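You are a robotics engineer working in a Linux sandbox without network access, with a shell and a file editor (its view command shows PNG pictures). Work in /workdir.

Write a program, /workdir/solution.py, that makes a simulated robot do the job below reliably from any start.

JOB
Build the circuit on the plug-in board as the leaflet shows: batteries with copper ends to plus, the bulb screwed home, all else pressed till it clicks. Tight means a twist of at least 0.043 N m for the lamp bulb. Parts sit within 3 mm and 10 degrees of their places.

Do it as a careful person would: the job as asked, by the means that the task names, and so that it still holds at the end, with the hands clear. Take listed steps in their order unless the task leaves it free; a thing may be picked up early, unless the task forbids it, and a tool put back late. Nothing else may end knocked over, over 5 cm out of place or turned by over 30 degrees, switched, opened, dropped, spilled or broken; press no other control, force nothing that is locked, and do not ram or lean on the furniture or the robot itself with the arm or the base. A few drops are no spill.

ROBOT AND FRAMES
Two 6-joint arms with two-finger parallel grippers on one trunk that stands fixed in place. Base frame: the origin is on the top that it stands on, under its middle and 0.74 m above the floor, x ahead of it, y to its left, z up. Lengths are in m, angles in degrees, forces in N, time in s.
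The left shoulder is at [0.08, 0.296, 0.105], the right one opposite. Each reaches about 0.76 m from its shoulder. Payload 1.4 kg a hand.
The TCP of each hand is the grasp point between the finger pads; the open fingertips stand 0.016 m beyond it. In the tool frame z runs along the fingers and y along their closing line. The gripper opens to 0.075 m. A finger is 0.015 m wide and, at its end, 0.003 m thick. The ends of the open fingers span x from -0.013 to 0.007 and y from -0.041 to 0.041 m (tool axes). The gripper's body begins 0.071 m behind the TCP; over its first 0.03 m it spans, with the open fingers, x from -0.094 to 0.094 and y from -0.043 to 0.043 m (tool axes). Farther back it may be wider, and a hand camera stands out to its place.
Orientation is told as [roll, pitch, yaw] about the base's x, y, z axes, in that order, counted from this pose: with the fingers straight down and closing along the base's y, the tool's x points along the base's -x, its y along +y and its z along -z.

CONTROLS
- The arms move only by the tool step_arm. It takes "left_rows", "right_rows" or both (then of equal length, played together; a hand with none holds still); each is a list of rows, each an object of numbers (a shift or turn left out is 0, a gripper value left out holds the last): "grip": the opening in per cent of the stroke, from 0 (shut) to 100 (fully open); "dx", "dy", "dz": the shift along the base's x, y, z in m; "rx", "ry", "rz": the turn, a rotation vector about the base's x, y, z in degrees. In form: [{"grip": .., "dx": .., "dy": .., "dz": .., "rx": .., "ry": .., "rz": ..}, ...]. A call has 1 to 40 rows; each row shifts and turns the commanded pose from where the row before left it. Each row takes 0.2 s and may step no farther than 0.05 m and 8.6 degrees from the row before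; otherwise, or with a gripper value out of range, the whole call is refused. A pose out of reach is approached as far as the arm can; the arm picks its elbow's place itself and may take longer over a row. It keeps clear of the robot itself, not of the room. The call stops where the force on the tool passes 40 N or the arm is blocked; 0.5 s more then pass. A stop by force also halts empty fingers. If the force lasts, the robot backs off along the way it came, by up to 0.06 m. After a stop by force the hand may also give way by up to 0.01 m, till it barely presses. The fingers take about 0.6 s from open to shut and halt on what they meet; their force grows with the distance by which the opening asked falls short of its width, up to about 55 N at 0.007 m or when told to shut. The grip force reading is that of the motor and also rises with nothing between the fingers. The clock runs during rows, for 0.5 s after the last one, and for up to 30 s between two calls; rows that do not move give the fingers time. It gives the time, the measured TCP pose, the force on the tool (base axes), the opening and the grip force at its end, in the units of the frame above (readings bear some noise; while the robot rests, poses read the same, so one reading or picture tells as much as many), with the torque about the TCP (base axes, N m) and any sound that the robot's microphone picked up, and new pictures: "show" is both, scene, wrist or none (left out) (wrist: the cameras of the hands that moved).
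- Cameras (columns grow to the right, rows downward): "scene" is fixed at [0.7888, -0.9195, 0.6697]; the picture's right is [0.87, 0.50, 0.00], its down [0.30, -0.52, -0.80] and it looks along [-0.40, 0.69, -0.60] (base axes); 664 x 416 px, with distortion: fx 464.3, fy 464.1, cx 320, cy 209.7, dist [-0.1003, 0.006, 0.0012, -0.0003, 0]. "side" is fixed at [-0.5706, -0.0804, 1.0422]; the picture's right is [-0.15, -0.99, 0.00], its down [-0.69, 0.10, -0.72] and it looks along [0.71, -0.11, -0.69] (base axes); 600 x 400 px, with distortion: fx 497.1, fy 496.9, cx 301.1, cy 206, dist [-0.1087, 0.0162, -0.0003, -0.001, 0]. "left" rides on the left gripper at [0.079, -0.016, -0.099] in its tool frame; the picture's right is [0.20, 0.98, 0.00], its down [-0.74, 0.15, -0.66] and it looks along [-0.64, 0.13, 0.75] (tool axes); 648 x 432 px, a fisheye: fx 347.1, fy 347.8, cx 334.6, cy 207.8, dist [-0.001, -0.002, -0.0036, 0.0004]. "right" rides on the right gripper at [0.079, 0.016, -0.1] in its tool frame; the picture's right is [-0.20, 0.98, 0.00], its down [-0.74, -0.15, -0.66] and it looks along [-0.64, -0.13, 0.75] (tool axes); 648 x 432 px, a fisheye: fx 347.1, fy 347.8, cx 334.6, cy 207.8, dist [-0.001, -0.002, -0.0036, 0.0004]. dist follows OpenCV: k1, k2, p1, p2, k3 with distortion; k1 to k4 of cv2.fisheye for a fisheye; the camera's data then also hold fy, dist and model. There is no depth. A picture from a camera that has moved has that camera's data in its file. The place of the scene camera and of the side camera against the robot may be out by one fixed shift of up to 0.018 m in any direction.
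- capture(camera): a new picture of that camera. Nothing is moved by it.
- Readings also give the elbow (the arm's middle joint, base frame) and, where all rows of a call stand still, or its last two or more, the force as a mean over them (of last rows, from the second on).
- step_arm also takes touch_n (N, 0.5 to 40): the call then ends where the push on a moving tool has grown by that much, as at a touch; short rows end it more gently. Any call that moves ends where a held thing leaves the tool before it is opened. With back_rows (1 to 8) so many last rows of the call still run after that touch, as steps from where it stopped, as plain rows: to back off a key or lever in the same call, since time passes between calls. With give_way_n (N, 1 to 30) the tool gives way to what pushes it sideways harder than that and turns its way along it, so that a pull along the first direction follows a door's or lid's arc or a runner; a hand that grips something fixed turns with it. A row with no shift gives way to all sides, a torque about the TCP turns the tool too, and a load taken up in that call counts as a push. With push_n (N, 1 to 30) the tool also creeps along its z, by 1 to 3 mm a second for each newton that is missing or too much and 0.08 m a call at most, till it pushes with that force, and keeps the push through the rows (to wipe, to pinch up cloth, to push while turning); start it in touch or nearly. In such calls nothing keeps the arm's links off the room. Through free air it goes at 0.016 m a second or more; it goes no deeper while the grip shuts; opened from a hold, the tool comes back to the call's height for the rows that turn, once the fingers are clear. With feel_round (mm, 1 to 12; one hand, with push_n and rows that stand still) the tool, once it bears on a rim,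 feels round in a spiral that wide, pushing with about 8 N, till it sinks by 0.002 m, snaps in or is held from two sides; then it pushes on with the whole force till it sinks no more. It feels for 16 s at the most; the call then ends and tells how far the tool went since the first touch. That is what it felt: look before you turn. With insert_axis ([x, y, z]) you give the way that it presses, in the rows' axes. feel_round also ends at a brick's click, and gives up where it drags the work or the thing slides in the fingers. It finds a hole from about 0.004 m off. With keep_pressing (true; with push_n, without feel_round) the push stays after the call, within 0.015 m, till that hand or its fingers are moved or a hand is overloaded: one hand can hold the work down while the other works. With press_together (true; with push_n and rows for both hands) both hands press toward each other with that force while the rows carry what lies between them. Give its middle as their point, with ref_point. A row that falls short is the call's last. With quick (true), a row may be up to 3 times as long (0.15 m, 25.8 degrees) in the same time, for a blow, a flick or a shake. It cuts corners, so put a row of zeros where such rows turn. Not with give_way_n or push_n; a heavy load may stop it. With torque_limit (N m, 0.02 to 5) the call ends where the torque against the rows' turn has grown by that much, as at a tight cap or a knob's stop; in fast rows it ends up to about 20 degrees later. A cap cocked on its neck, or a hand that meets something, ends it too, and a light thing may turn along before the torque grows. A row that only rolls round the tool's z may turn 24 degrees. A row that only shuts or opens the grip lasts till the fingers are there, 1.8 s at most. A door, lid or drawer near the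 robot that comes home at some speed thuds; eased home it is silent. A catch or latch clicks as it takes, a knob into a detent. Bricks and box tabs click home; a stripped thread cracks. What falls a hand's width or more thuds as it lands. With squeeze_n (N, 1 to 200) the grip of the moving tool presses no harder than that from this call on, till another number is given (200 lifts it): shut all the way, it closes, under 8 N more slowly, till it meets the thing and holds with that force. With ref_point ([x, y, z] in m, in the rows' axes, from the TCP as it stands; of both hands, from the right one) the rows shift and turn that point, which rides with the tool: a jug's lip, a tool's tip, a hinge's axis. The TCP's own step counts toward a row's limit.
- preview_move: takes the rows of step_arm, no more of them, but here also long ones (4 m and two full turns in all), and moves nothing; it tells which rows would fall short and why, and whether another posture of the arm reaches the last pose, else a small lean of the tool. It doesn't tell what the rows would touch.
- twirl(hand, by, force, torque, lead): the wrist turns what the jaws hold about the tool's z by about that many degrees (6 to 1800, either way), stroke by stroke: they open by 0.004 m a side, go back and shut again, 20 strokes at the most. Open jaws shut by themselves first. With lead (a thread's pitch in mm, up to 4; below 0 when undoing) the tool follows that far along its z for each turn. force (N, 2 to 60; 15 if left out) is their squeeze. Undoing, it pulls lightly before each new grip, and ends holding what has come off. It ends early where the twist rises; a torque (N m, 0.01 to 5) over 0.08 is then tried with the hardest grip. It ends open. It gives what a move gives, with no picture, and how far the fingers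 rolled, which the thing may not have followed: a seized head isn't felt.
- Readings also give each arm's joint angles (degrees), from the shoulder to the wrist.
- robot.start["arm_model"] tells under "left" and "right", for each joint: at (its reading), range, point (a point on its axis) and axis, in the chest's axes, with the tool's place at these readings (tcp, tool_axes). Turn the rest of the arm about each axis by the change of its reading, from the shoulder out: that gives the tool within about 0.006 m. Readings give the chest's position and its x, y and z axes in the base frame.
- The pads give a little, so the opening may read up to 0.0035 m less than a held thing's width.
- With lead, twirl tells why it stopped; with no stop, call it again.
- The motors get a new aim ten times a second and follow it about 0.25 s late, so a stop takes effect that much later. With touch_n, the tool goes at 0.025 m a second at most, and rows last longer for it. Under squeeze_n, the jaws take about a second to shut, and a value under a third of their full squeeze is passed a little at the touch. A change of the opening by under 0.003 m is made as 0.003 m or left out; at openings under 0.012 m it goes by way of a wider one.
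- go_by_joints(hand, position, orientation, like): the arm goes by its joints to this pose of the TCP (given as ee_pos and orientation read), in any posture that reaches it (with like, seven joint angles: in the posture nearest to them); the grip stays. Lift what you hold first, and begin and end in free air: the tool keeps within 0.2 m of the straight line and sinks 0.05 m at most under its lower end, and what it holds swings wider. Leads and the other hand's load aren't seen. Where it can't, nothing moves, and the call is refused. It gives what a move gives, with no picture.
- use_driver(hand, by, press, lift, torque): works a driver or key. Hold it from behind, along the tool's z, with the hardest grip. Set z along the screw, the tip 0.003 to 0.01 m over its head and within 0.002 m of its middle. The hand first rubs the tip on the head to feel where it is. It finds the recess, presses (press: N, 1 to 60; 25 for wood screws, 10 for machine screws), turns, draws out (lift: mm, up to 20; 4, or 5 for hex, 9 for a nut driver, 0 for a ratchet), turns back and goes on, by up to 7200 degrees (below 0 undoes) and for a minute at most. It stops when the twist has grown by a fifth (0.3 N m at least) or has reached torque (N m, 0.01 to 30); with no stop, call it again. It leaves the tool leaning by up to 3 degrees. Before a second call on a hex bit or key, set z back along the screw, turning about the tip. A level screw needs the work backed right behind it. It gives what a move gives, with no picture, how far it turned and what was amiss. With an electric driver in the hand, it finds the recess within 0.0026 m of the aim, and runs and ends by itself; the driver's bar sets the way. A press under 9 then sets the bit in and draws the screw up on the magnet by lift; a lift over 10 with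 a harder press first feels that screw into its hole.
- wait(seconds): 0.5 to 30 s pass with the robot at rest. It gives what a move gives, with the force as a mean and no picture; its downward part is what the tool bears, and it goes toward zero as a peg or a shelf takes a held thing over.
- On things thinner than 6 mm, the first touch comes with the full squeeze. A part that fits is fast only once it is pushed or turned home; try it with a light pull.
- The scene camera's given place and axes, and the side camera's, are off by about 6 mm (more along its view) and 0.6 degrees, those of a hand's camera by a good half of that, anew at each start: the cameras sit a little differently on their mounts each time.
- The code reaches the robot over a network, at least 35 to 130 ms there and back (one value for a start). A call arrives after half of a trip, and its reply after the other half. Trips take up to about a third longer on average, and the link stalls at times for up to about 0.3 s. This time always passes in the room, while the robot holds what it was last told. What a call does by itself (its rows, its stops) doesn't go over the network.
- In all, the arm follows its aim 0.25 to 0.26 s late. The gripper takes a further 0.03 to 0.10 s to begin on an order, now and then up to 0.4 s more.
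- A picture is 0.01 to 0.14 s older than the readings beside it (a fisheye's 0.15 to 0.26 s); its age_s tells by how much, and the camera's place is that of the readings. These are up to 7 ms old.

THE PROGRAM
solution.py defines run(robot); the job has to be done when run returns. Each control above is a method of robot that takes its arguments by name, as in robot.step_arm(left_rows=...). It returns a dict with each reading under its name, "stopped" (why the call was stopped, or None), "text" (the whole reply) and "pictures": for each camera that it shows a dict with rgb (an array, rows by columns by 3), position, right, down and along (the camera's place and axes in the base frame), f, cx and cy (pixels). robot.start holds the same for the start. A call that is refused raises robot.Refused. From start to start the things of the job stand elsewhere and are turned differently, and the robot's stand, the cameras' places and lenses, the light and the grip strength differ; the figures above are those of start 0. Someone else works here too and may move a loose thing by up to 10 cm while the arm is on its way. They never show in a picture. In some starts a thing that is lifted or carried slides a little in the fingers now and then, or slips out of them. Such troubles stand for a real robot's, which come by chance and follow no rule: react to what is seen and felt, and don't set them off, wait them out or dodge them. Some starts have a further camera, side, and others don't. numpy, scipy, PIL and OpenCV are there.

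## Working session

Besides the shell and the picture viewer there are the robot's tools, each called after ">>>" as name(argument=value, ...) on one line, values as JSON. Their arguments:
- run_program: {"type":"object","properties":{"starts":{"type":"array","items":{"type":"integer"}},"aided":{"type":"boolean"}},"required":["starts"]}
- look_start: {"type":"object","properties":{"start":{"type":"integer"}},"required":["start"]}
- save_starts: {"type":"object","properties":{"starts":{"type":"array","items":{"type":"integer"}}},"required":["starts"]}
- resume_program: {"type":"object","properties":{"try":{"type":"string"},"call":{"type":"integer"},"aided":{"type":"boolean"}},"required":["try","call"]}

Start 0 reads:
time_s: 0.0
left_ee_pos: [0.3875, 0.2204, 0.1237]
left_orientation: [0.0, 1.3, 0.0]
left_force: [0.1, -0.3, 0.1]
left_ft_torque: [-0.03, 0.0, 0.0]
left_finger_gap: 0.075
left_gripper_force: 0.1
left_joint angles: [12.0, 25.5, 0.0, 73.7, 82.0, 89.7, 12.0]
left_elbow: [0.1911, 0.272, 0.3427]
right_ee_pos: [0.1876, -0.6283, 0.1197]
right_orientation: [-0.8, 0.1, -0.2]
right_force: [0.6, -0.6, 0.2]
right_ft_torque: [-0.03, -0.01, 0.03]
right_finger_gap: 0.075
right_gripper_force: 0.0
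right_joint angles: [-62.2, 21.3, 0.0, 80.5, 77.6, 90.5, -62.0]
right_elbow: [0.1141, -0.402, 0.351]
chest position: [0.0001, -0.0001, 0.1049]
chest axes: [[1.0, 0.0, 0.0], [0.0, 1.0, 0.0], [0.0, 0.0, 1.0]]
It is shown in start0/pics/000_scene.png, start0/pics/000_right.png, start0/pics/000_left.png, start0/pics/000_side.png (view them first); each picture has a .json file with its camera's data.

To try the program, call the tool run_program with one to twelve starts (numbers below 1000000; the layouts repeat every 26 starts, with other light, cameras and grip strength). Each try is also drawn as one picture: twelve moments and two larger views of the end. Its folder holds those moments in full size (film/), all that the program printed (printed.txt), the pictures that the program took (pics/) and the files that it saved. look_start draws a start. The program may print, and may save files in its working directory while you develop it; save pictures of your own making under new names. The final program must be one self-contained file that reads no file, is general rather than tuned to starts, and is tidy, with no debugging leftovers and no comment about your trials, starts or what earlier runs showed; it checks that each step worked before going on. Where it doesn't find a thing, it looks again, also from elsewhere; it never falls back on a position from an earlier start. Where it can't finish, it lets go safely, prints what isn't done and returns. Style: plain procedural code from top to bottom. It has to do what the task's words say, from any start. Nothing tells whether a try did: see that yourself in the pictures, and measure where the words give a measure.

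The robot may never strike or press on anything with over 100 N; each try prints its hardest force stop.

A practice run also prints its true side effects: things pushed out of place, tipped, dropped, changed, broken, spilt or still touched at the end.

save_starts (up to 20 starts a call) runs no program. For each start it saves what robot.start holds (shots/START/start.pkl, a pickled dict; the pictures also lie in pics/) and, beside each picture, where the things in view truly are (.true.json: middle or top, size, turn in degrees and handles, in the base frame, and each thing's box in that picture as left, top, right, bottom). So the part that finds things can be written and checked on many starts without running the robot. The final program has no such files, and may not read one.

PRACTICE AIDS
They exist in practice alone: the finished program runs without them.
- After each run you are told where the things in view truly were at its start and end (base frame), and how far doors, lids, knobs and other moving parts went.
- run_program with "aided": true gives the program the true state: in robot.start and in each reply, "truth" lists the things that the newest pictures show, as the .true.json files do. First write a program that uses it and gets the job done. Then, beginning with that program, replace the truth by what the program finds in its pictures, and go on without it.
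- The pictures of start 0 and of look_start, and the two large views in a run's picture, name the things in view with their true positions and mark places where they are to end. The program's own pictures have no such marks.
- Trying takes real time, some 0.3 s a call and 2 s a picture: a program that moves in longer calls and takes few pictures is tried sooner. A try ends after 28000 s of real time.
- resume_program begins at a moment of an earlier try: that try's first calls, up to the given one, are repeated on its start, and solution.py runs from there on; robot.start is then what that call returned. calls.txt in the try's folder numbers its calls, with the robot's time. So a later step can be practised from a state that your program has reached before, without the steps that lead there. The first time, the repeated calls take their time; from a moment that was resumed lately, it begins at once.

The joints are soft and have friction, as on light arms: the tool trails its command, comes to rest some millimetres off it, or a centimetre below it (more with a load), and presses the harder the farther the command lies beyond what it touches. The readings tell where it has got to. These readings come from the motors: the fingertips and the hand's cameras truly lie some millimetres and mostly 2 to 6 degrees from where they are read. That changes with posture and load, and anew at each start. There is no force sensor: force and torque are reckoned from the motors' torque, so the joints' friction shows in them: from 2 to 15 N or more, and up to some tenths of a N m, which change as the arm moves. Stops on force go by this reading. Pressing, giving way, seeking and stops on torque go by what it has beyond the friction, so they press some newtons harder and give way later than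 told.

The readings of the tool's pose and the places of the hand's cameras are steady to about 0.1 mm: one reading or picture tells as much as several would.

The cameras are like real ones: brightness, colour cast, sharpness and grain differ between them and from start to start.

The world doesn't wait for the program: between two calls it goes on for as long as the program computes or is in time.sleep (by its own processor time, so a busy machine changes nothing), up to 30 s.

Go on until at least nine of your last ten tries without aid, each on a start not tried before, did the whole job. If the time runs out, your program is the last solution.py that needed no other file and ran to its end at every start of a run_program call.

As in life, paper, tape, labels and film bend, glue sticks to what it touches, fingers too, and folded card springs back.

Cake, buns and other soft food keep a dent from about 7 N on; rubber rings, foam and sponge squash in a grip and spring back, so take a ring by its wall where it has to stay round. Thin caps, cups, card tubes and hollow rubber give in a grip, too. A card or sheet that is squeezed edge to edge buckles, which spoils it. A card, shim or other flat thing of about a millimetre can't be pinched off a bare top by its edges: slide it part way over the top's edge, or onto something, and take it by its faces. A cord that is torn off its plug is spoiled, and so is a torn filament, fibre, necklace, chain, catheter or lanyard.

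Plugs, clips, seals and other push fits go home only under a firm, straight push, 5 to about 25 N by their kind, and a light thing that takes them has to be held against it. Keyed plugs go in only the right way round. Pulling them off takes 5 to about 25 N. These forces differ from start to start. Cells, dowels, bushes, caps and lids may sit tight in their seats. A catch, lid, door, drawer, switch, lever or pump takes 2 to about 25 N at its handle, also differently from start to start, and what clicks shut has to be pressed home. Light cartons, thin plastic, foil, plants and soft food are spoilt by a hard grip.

```bash
cd /workdir; ls -laR . | head -100; cat start0/pics/*.json
```

```text
.:
total 16
drwxr-xr-x  4 agent agent 4096 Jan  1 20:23 .
drwxr-xr-x 22 root  root  4096 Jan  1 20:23 ..
drwxr-xr-x  2 agent agent 4096 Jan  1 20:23 pics
drwxr-xr-x  3 agent agent 4096 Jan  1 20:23 start0

./pics:
total 8
drwxr-xr-x 2 agent agent 4096 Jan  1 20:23 .
drwxr-xr-x 4 agent agent 4096 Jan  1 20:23 ..

./start0:
total 12
drwxr-xr-x 3 agent agent 4096 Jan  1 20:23 .
drwxr-xr-x 4 agent agent 4096 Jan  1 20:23 ..
drwxr-xr-x 2 agent agent 4096 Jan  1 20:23 pics

./start0/pics:
total 1508
drwxr-xr-x 2 agent agent   4096 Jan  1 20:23 .
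drwxr-xr-x 3 agent agent   4096 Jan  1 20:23 ..
-rw-r--r-- 1 agent agent    274 Jan  1  1970 000_left.json
-rw-r--r-- 1 agent agent 321518 Jan  1  1970 000_left.png
-rw-r--r-- 1 agent agent    276 Jan  1  1970 000_right.json
-rw-r--r-- 1 agent agent 376247 Jan  1  1970 000_right.png
-rw-r--r-- 1 agent agent    275 Jan  1  1970 000_scene.json
-rw-r--r-- 1 agent agent 408644 Jan  1  1970 000_scene.png
-rw-r--r-- 1 agent agent    280 Jan  1  1970 000_side.json
-rw-r--r-- 1 agent agent 407925 Jan  1  1970 000_side.png
{"position": [0.3108, 0.2041, 0.2242], "right": [-0.2033, 0.9791, 0.0054], "down": [0.7533, 0.1529, 0.6396], "along": [0.6254, 0.1341, -0.7687], "f": 347.1, "cx": 334.6, "cy": 207.8, "fy": 347.8, "dist": [-0.001, -0.002, -0.0036, 0.0004], "model": "fisheye", "age_s": 0.203}{"position": [0.1088, -0.6095, 0.2202], "right": [0.2053, 0.9786, -0.013], "down": [0.7398, -0.1465, 0.6567], "along": [0.6408, -0.1445, -0.7541], "f": 347.1, "cx": 334.6, "cy": 207.8, "fy": 347.8, "dist": [-0.001, -0.002, -0.0036, 0.0004], "model": "fisheye", "age_s": 0.211}{"position": [0.7888, -0.9195, 0.6697], "right": [0.868, 0.4966, 0.0], "down": [0.2995, -0.5235, -0.7976], "along": [-0.3961, 0.6923, -0.6031], "f": 464.3, "cx": 320.0, "cy": 209.7, "fy": 464.1, "dist": [-0.1003, 0.006, 0.0012, -0.0003, 0], "model": "radial", "age_s": 0.122}{"position": [-0.5706, -0.0804, 1.0422], "right": [-0.1496, -0.9887, 0.0], "down": [-0.6858, 0.1038, -0.7204], "along": [0.7122, -0.1078, -0.6936], "f": 497.1, "cx": 301.1, "cy": 206.0, "fy": 496.9, "dist": [-0.1087, 0.0162, -0.0003, -0.001, 0], "model": "radial", "age_s": 0.116}
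```

View /workdir/start0/pics/000_scene.png

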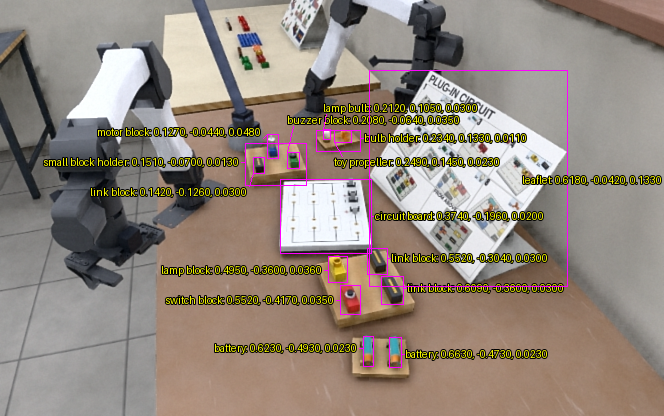

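View /workdir/start0/pics/000_right.png

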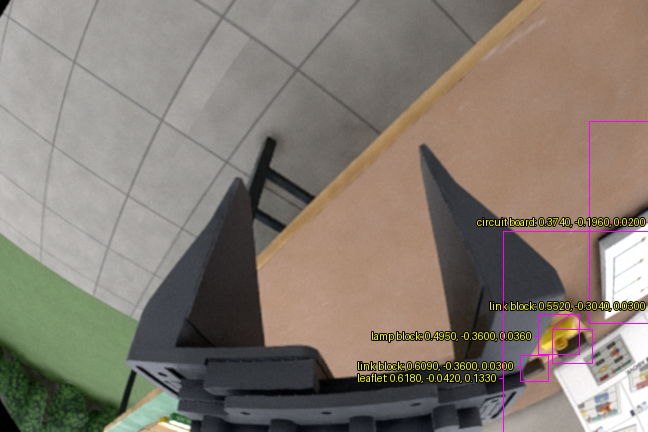

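View /workdir/start0/pics/000_left.png

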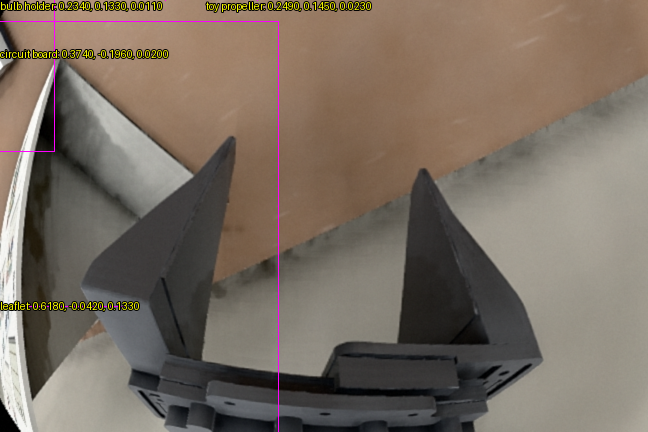

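View /workdir/start0/pics/000_side.png

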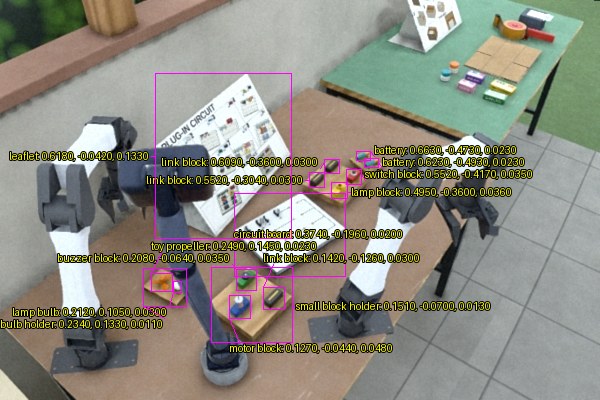

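>>> save_starts(starts=[0,1,2,3,4,5,6,7,8,9,10,11,12])

```text
shots/0: start.pkl, pics/000_scene.true.json, pics/000_right.true.json, pics/000_left.true.json, pics/000_side.true.json
shots/1: start.pkl, pics/000_scene.true.json, pics/000_right.true.json, pics/000_left.true.json, pics/000_side.true.json
shots/2: start.pkl, pics/000_scene.true.json, pics/000_right.true.json, pics/000_left.true.json, pics/000_side.true.json
shots/3: start.pkl, pics/000_scene.true.json, pics/000_right.true.json, pics/000_left.true.json, pics/000_side.true.json
shots/4: start.pkl, pics/000_scene.true.json, pics/000_right.true.json, pics/000_left.true.json, pics/000_side.true.json
shots/5: start.pkl, pics/000_scene.true.json, pics/000_right.true.json, pics/000_left.true.json, pics/000_side.true.json
shots/6: start.pkl, pics/000_scene.true.json, pics/000_right.true.json, pics/000_left.true.json, pics/000_side.true.json
shots/7: start.pkl, pics/000_scene.true.json, pics/000_right.true.json, pics/000_left.true.json, pics/000_side.true.json
shots/8: start.pkl, pics/000_scene.true.json, pics/000_right.true.json, pics/000_left.true.json, pics/000_side.true.json
shots/9: start.pkl, pics/000_scene.true.json, pics/000_right.true.json, pics/000_left.true.json, pics/000_side.true.json
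shots/10: start.pkl, pics/000_scene.true.json, pics/000_right.true.json, pics/000_left.true.json, pics/000_side.true.json
shots/11: start.pkl, pics/000_scene.true.json, pics/000_right.true.json, pics/000_left.true.json, pics/000_side.true.json
shots/12: start.pkl, pics/000_scene.true.json, pics/000_right.true.json, pics/000_left.true.json, pics/000_side.true.json
```

```bash
cd /workdir; nproc; free -g; python3 -c "import cv2, scipy, numpy, PIL, sys; print(cv2.__version__, scipy.__version__, numpy.__version__, PIL.__version__, sys.version)"; pip list 2>/dev/null | head -50
```

```text
2
               total        used        free      shared  buff/cache   available
Mem:               3           0           3           0           0           3
Swap:              0           0           0
4.12.0 1.16.1 2.3.5 12.3.0 3.13.15 (main, Aug  5 2026, 12:25:43) [GCC 15.3.0]
```

>>> save_starts(starts=[13,14,15,16,17,18,19,20,21,22,23,24,25])

```text
shots/13: start.pkl, pics/000_scene.true.json, pics/000_right.true.json, pics/000_left.true.json, pics/000_side.true.json
shots/14: start.pkl, pics/000_scene.true.json, pics/000_right.true.json, pics/000_left.true.json, pics/000_side.true.json
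shots/15: start.pkl, pics/000_scene.true.json, pics/000_right.true.json, pics/000_left.true.json, pics/000_side.true.json
shots/16: start.pkl, pics/000_scene.true.json, pics/000_right.true.json, pics/000_left.true.json, pics/000_side.true.json
shots/17: start.pkl, pics/000_scene.true.json, pics/000_right.true.json, pics/000_left.true.json, pics/000_side.true.json
shots/18: start.pkl, pics/000_scene.true.json, pics/000_right.true.json, pics/000_left.true.json, pics/000_side.true.json
shots/19: start.pkl, pics/000_scene.true.json, pics/000_right.true.json, pics/000_left.true.json, pics/000_side.true.json
shots/20: start.pkl, pics/000_scene.true.json, pics/000_right.true.json, pics/000_left.true.json, pics/000_side.true.json
shots/21: start.pkl, pics/000_scene.true.json, pics/000_right.true.json, pics/000_left.true.json, pics/000_side.true.json
shots/22: start.pkl, pics/000_scene.true.json, pics/000_right.true.json, pics/000_left.true.json, pics/000_side.true.json
shots/23: start.pkl, pics/000_scene.true.json, pics/000_right.true.json, pics/000_left.true.json, pics/000_side.true.json
shots/24: start.pkl, pics/000_scene.true.json, pics/000_right.true.json, pics/000_left.true.json, pics/000_side.true.json
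shots/25: start.pkl, pics/000_scene.true.json, pics/000_right.true.json, pics/000_left.true.json, pics/000_side.true.json
```

```bash
cd /workdir; ls shots/0 shots/0/pics; cat shots/0/pics/000_scene.true.json; python3 -c "
import pickle
s=pickle.load(open('shots/0/start.pkl','rb'))
for k,v in s.items():
    if k=='pictures':
        for n,p in v.items(): print(n,{a:(b.shape if hasattr(b,'shape') else b) for a,b in p.items()})
    else: print(k,':',v)
"
```

```text
shots/0:
pics
start.pkl

shots/0/pics:
000_left.json
000_left.png
000_left.true.json
000_right.json
000_right.png
000_right.true.json
000_scene.json
000_scene.png
000_scene.true.json
000_side.json
000_side.png
000_side.true.json
{"time_s": 0.0, "things": [{"name": "circuit board", "centre": [0.374, -0.196, 0.02], "size": [0.24, 0.19, 0.04], "yaw": -59.0, "tilt": 0, "foot_top_z": [0.0, 0.04], "box": [280, 179, 371, 253]}, {"name": "battery", "centre": [0.623, -0.493, 0.023], "size": [0.048, 0.014, 0.014], "yaw": -63.0, "tilt": 9, "foot_top_z": [0.015, 0.031], "box": [363, 336, 373, 366]}, {"name": "battery", "centre": [0.663, -0.473, 0.023], "size": [0.048, 0.014, 0.014], "yaw": -63.0, "tilt": 9, "foot_top_z": [0.015, 0.031], "box": [389, 337, 401, 367]}, {"name": "switch block", "centre": [0.552, -0.417, 0.035], "size": [0.05, 0.022, 0.041], "yaw": -45.0, "tilt": 0, "foot_top_z": [0.014, 0.055], "box": [340, 285, 360, 314]}, {"name": "link block", "centre": [0.142, -0.126, 0.03], "size": [0.05, 0.022, 0.032], "yaw": -47.0, "tilt": 0, "foot_top_z": [0.014, 0.046], "box": [253, 157, 264, 173]}, {"name": "lamp block", "centre": [0.495, -0.36, 0.036], "size": [0.05, 0.022, 0.043], "yaw": -45.0, "tilt": 0, "foot_top_z": [0.014, 0.057], "box": [328, 256, 347, 282]}, {"name": "motor block", "centre": [0.127, -0.044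, 0.048], "size": [0.05, 0.022, 0.068], "yaw": -47.0, "tilt": 0, "foot_top_z": [0.014, 0.082], "box": [267, 134, 278, 158]}, {"name": "link block", "centre": [0.552, -0.304, 0.03], "size": [0.05, 0.022, 0.032], "yaw": -45.0, "tilt": 0, "foot_top_z": [0.014, 0.046], "box": [367, 248, 387, 274]}, {"name": "link block", "centre": [0.609, -0.36, 0.03], "size": [0.05, 0.022, 0.032], "yaw": -45.0, "tilt": 0, "foot_top_z": [0.014, 0.046], "box": [381, 276, 403, 304]}, {"name": "buzzer block", "centre": [0.208, -0.064, 0.035], "size": [0.05, 0.022, 0.041], "yaw": -47.0, "tilt": 0, "foot_top_z": [0.014, 0.055], "box": [287, 152, 299, 168]}, {"name": "lamp bulb", "centre": [0.212, 0.105, 0.03], "size": [0.02, 0.019, 0.035], "yaw": -38.0, "tilt": 0, "foot_top_z": [0.012, 0.047], "box": [323, 129, 330, 139]}, {"name": "toy propeller", "centre": [0.249, 0.145, 0.023], "size": [0.047, 0.052, 0.022], "yaw": -38.0, "tilt": 0, "foot_top_z": [0.012, 0.034], "box": [334, 130, 351, 142]}, {"name": "bulb holder", "centre": [0.234, 0.133, 0.011], "size": [0.07, 0.11, 0.021], "yaw": -38.0, "tilt": 0, "foot_top_z": [0.0, 0.021], "box": [316, 130, 360, 151]}, {"name": "leaflet", "centre": [0.618, -0.042, 0.133], "size": [0.42, 0.193, 0.265], "yaw": -37.0, "tilt": 0, "foot_top_z": [0.0, 0.265], "box": [369, 70, 567, 286]}, {"name": "small block holder", "centre": [0.151, -0.07, 0.013], "size": [0.144, 0.144, 0.026], "yaw": -47.0, "tilt": 0, "foot_top_z": [0.0, 0.026], "box": [245, 143, 306, 185]}]}stopped : None
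text : time_s: 0.0
left_ee_pos: [0.3875, 0.2204, 0.1237]
left_orientation: [0.0, 1.3, 0.0]
left_force: [0.1, -0.3, 0.1]
left_ft_torque: [-0.03, 0.0, 0.0]
left_finger_gap: 0.075
left_gripper_force: 0.1
left_joint angles: [12.0, 25.5, 0.0, 73.7, 82.0, 89.7, 12.0]
left_elbow: [0.1911, 0.272, 0.3427]
right_ee_pos: [0.1876, -0.6283, 0.1197]
right_orientation: [-0.8, 0.1, -0.2]
right_force: [0.6, -0.6, 0.2]
right_ft_torque: [-0.03, -0.01, 0.03]
right_finger_gap: 0.075
right_gripper_force: 0.0
right_joint angles: [-62.2, 21.3, 0.0, 80.5, 77.6, 90.5, -62.0]
right_elbow: [0.1141, -0.402, 0.351]
chest position: [0.0001, -0.0001, 0.1049]
chest axes: [[1.0, 0.0, 0.0], [0.0, 1.0, 0.0], [0.0, 0.0, 1.0]]
time_s : 0.0
left_ee_pos : [0.3875, 0.2204, 0.1237]
left_orientation : [0.0, 1.3, 0.0]
left_force : [0.1, -0.3, 0.1]
left_ft_torque : [-0.03, 0.0, 0.0]
left_finger_gap : 0.075
left_gripper_force : 0.1
left_joint angles : [12.0, 25.5, 0.0, 73.7, 82.0, 89.7, 12.0]
left_elbow : [0.1911, 0.272, 0.3427]
right_ee_pos : [0.1876, -0.6283, 0.1197]
right_orientation : [-0.8, 0.1, -0.2]
right_force : [0.6, -0.6, 0.2]
right_ft_torque : [-0.03, -0.01, 0.03]
right_finger_gap : 0.075
right_gripper_force : 0.0
right_joint angles : [-62.2, 21.3, 0.0, 80.5, 77.6, 90.5, -62.0]
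right_elbow : [0.1141, -0.402, 0.351]
chest position : [0.0001, -0.0001, 0.1049]
chest axes : [[1.0, 0.0, 0.0], [0.0, 1.0, 0.0], [0.0, 0.0, 1.0]]
scene {'position': (3,), 'right': (3,), 'down': (3,), 'along': (3,), 'f': 464.3, 'cx': 320.0, 'cy': 209.7, 'fy': 464.1, 'dist': (5,), 'model': 'radial', 'age_s': 0.122, 'rgb': (416, 664, 3)}
right {'position': (3,), 'right': (3,), 'down': (3,), 'along': (3,), 'f': 347.1, 'cx': 334.6, 'cy': 207.8, 'fy': 347.8, 'dist': (4,), 'model': 'fisheye', 'age_s': 0.211, 'rgb': (432, 648, 3)}
left {'position': (3,), 'right': (3,), 'down': (3,), 'along': (3,), 'f': 347.1, 'cx': 334.6, 'cy': 207.8, 'fy': 347.8, 'dist': (4,), 'model': 'fisheye', 'age_s': 0.203, 'rgb': (432, 648, 3)}
side {'position': (3,), 'right': (3,), 'down': (3,), 'along': (3,), 'f': 497.1, 'cx': 301.1, 'cy': 206.0, 'fy': 496.9, 'dist': (5,), 'model': 'radial', 'age_s': 0.116, 'rgb': (400, 600, 3)}
arm_model : {'left': {'at': [11.97, 25.53, 0.0, 73.72, 82.04, 89.73, 11.96], 'range': [[-148.0, 173.0], [-88.0, 118.0], [0.0, 0.0], [2.0, 175.0], [-88.0, 88.0], [2.0, 178.0], [-118.0, 118.0]], 'point': [[0.06, 0.3, -0.0409], [0.0796, 0.2958, 0.0], [0.0796, 0.2958, 0.0], [0.1909, 0.2722, 0.2383], [0.4368, 0.22, 0.2581], [0.4739, 0.2122, 0.1832], [0.4344, 0.2204, 0.1488]], 'axis': [[0.0, 0.0, -1.0], [0.2075, 0.9782, 0.0], [0.0, 0.0, 0.0], [0.2075, 0.9782, 0.0], [0.2075, 0.9782, 0.0], [0.978, -0.2074, -0.0225], [0.023, -0.0001, 0.9997]], 'slides': [False, False, False, False, False, False, False], 'tcp': [0.3874, 0.2204, 0.0189], 'tool_axes': [[-0.9997, 0.0002, 0.023], [0.0002, 1.0, 0.0001], [-0.023, 0.0001, -0.9997]]}, 'right': {'at': [-62.19, 21.26, 0.0, 80.47, 77.62, 90.51, -62.03], 'range': [[-148.0, 173.0], [-88.0, 118.0], [0.0, 0.0], [2.0, 175.0], [-88.0, 88.0], [2.0, 178.0],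 [-118.0, 118.0]], 'point': [[0.06, -0.3, -0.0409], [0.0694, -0.3177, 0.0], [0.0694, -0.3177, 0.0], [0.114, -0.4024, 0.2461], [0.2316, -0.6253, 0.255], [0.2504, -0.661, 0.1814], [0.2319, -0.6266, 0.1457]], 'axis': [[0.0, 0.0, 1.0], [0.8845, 0.4665, 0.0], [0.0, 0.0, 0.0], [0.8845, 0.4665, 0.0], [0.8845, 0.4665, 0.0], [-0.4665, 0.8845, -0.0113], [-0.0025, -0.0141, -0.9999]], 'slides': [False, False, False, False, False, False, False], 'tcp': [0.1876, -0.6283, 0.0148], 'tool_axes': [[-1.0, 0.0028, 0.0025], [0.0028, 0.9999, -0.0141], [-0.0025, -0.0141, -0.9999]]}}
```

```bash
cd /workdir; mkdir -p v; python3 -c "
import cv2, numpy as np
for k in range(3):
    ims=[cv2.resize(cv2.imread(f'shots/{i}/pics/000_scene.png'),(664,416)) for i in range(k*9,min(26,k*9+9))]
    while len(ims)<9: ims.append(ims[0]*0)
    cv2.imwrite(f'v/m{k}.png',np.vstack([np.hstack(ims[j*3:j*3+3]) for j in range(3)]))
im=cv2.imread('shots/0/pics/000_scene.png')
cv2.imwrite('v/a.png',cv2.resize(im[60:390,230:580],None,fx=4,fy=4,interpolation=cv2.INTER_CUBIC))
"
```

```text
(no output)
```

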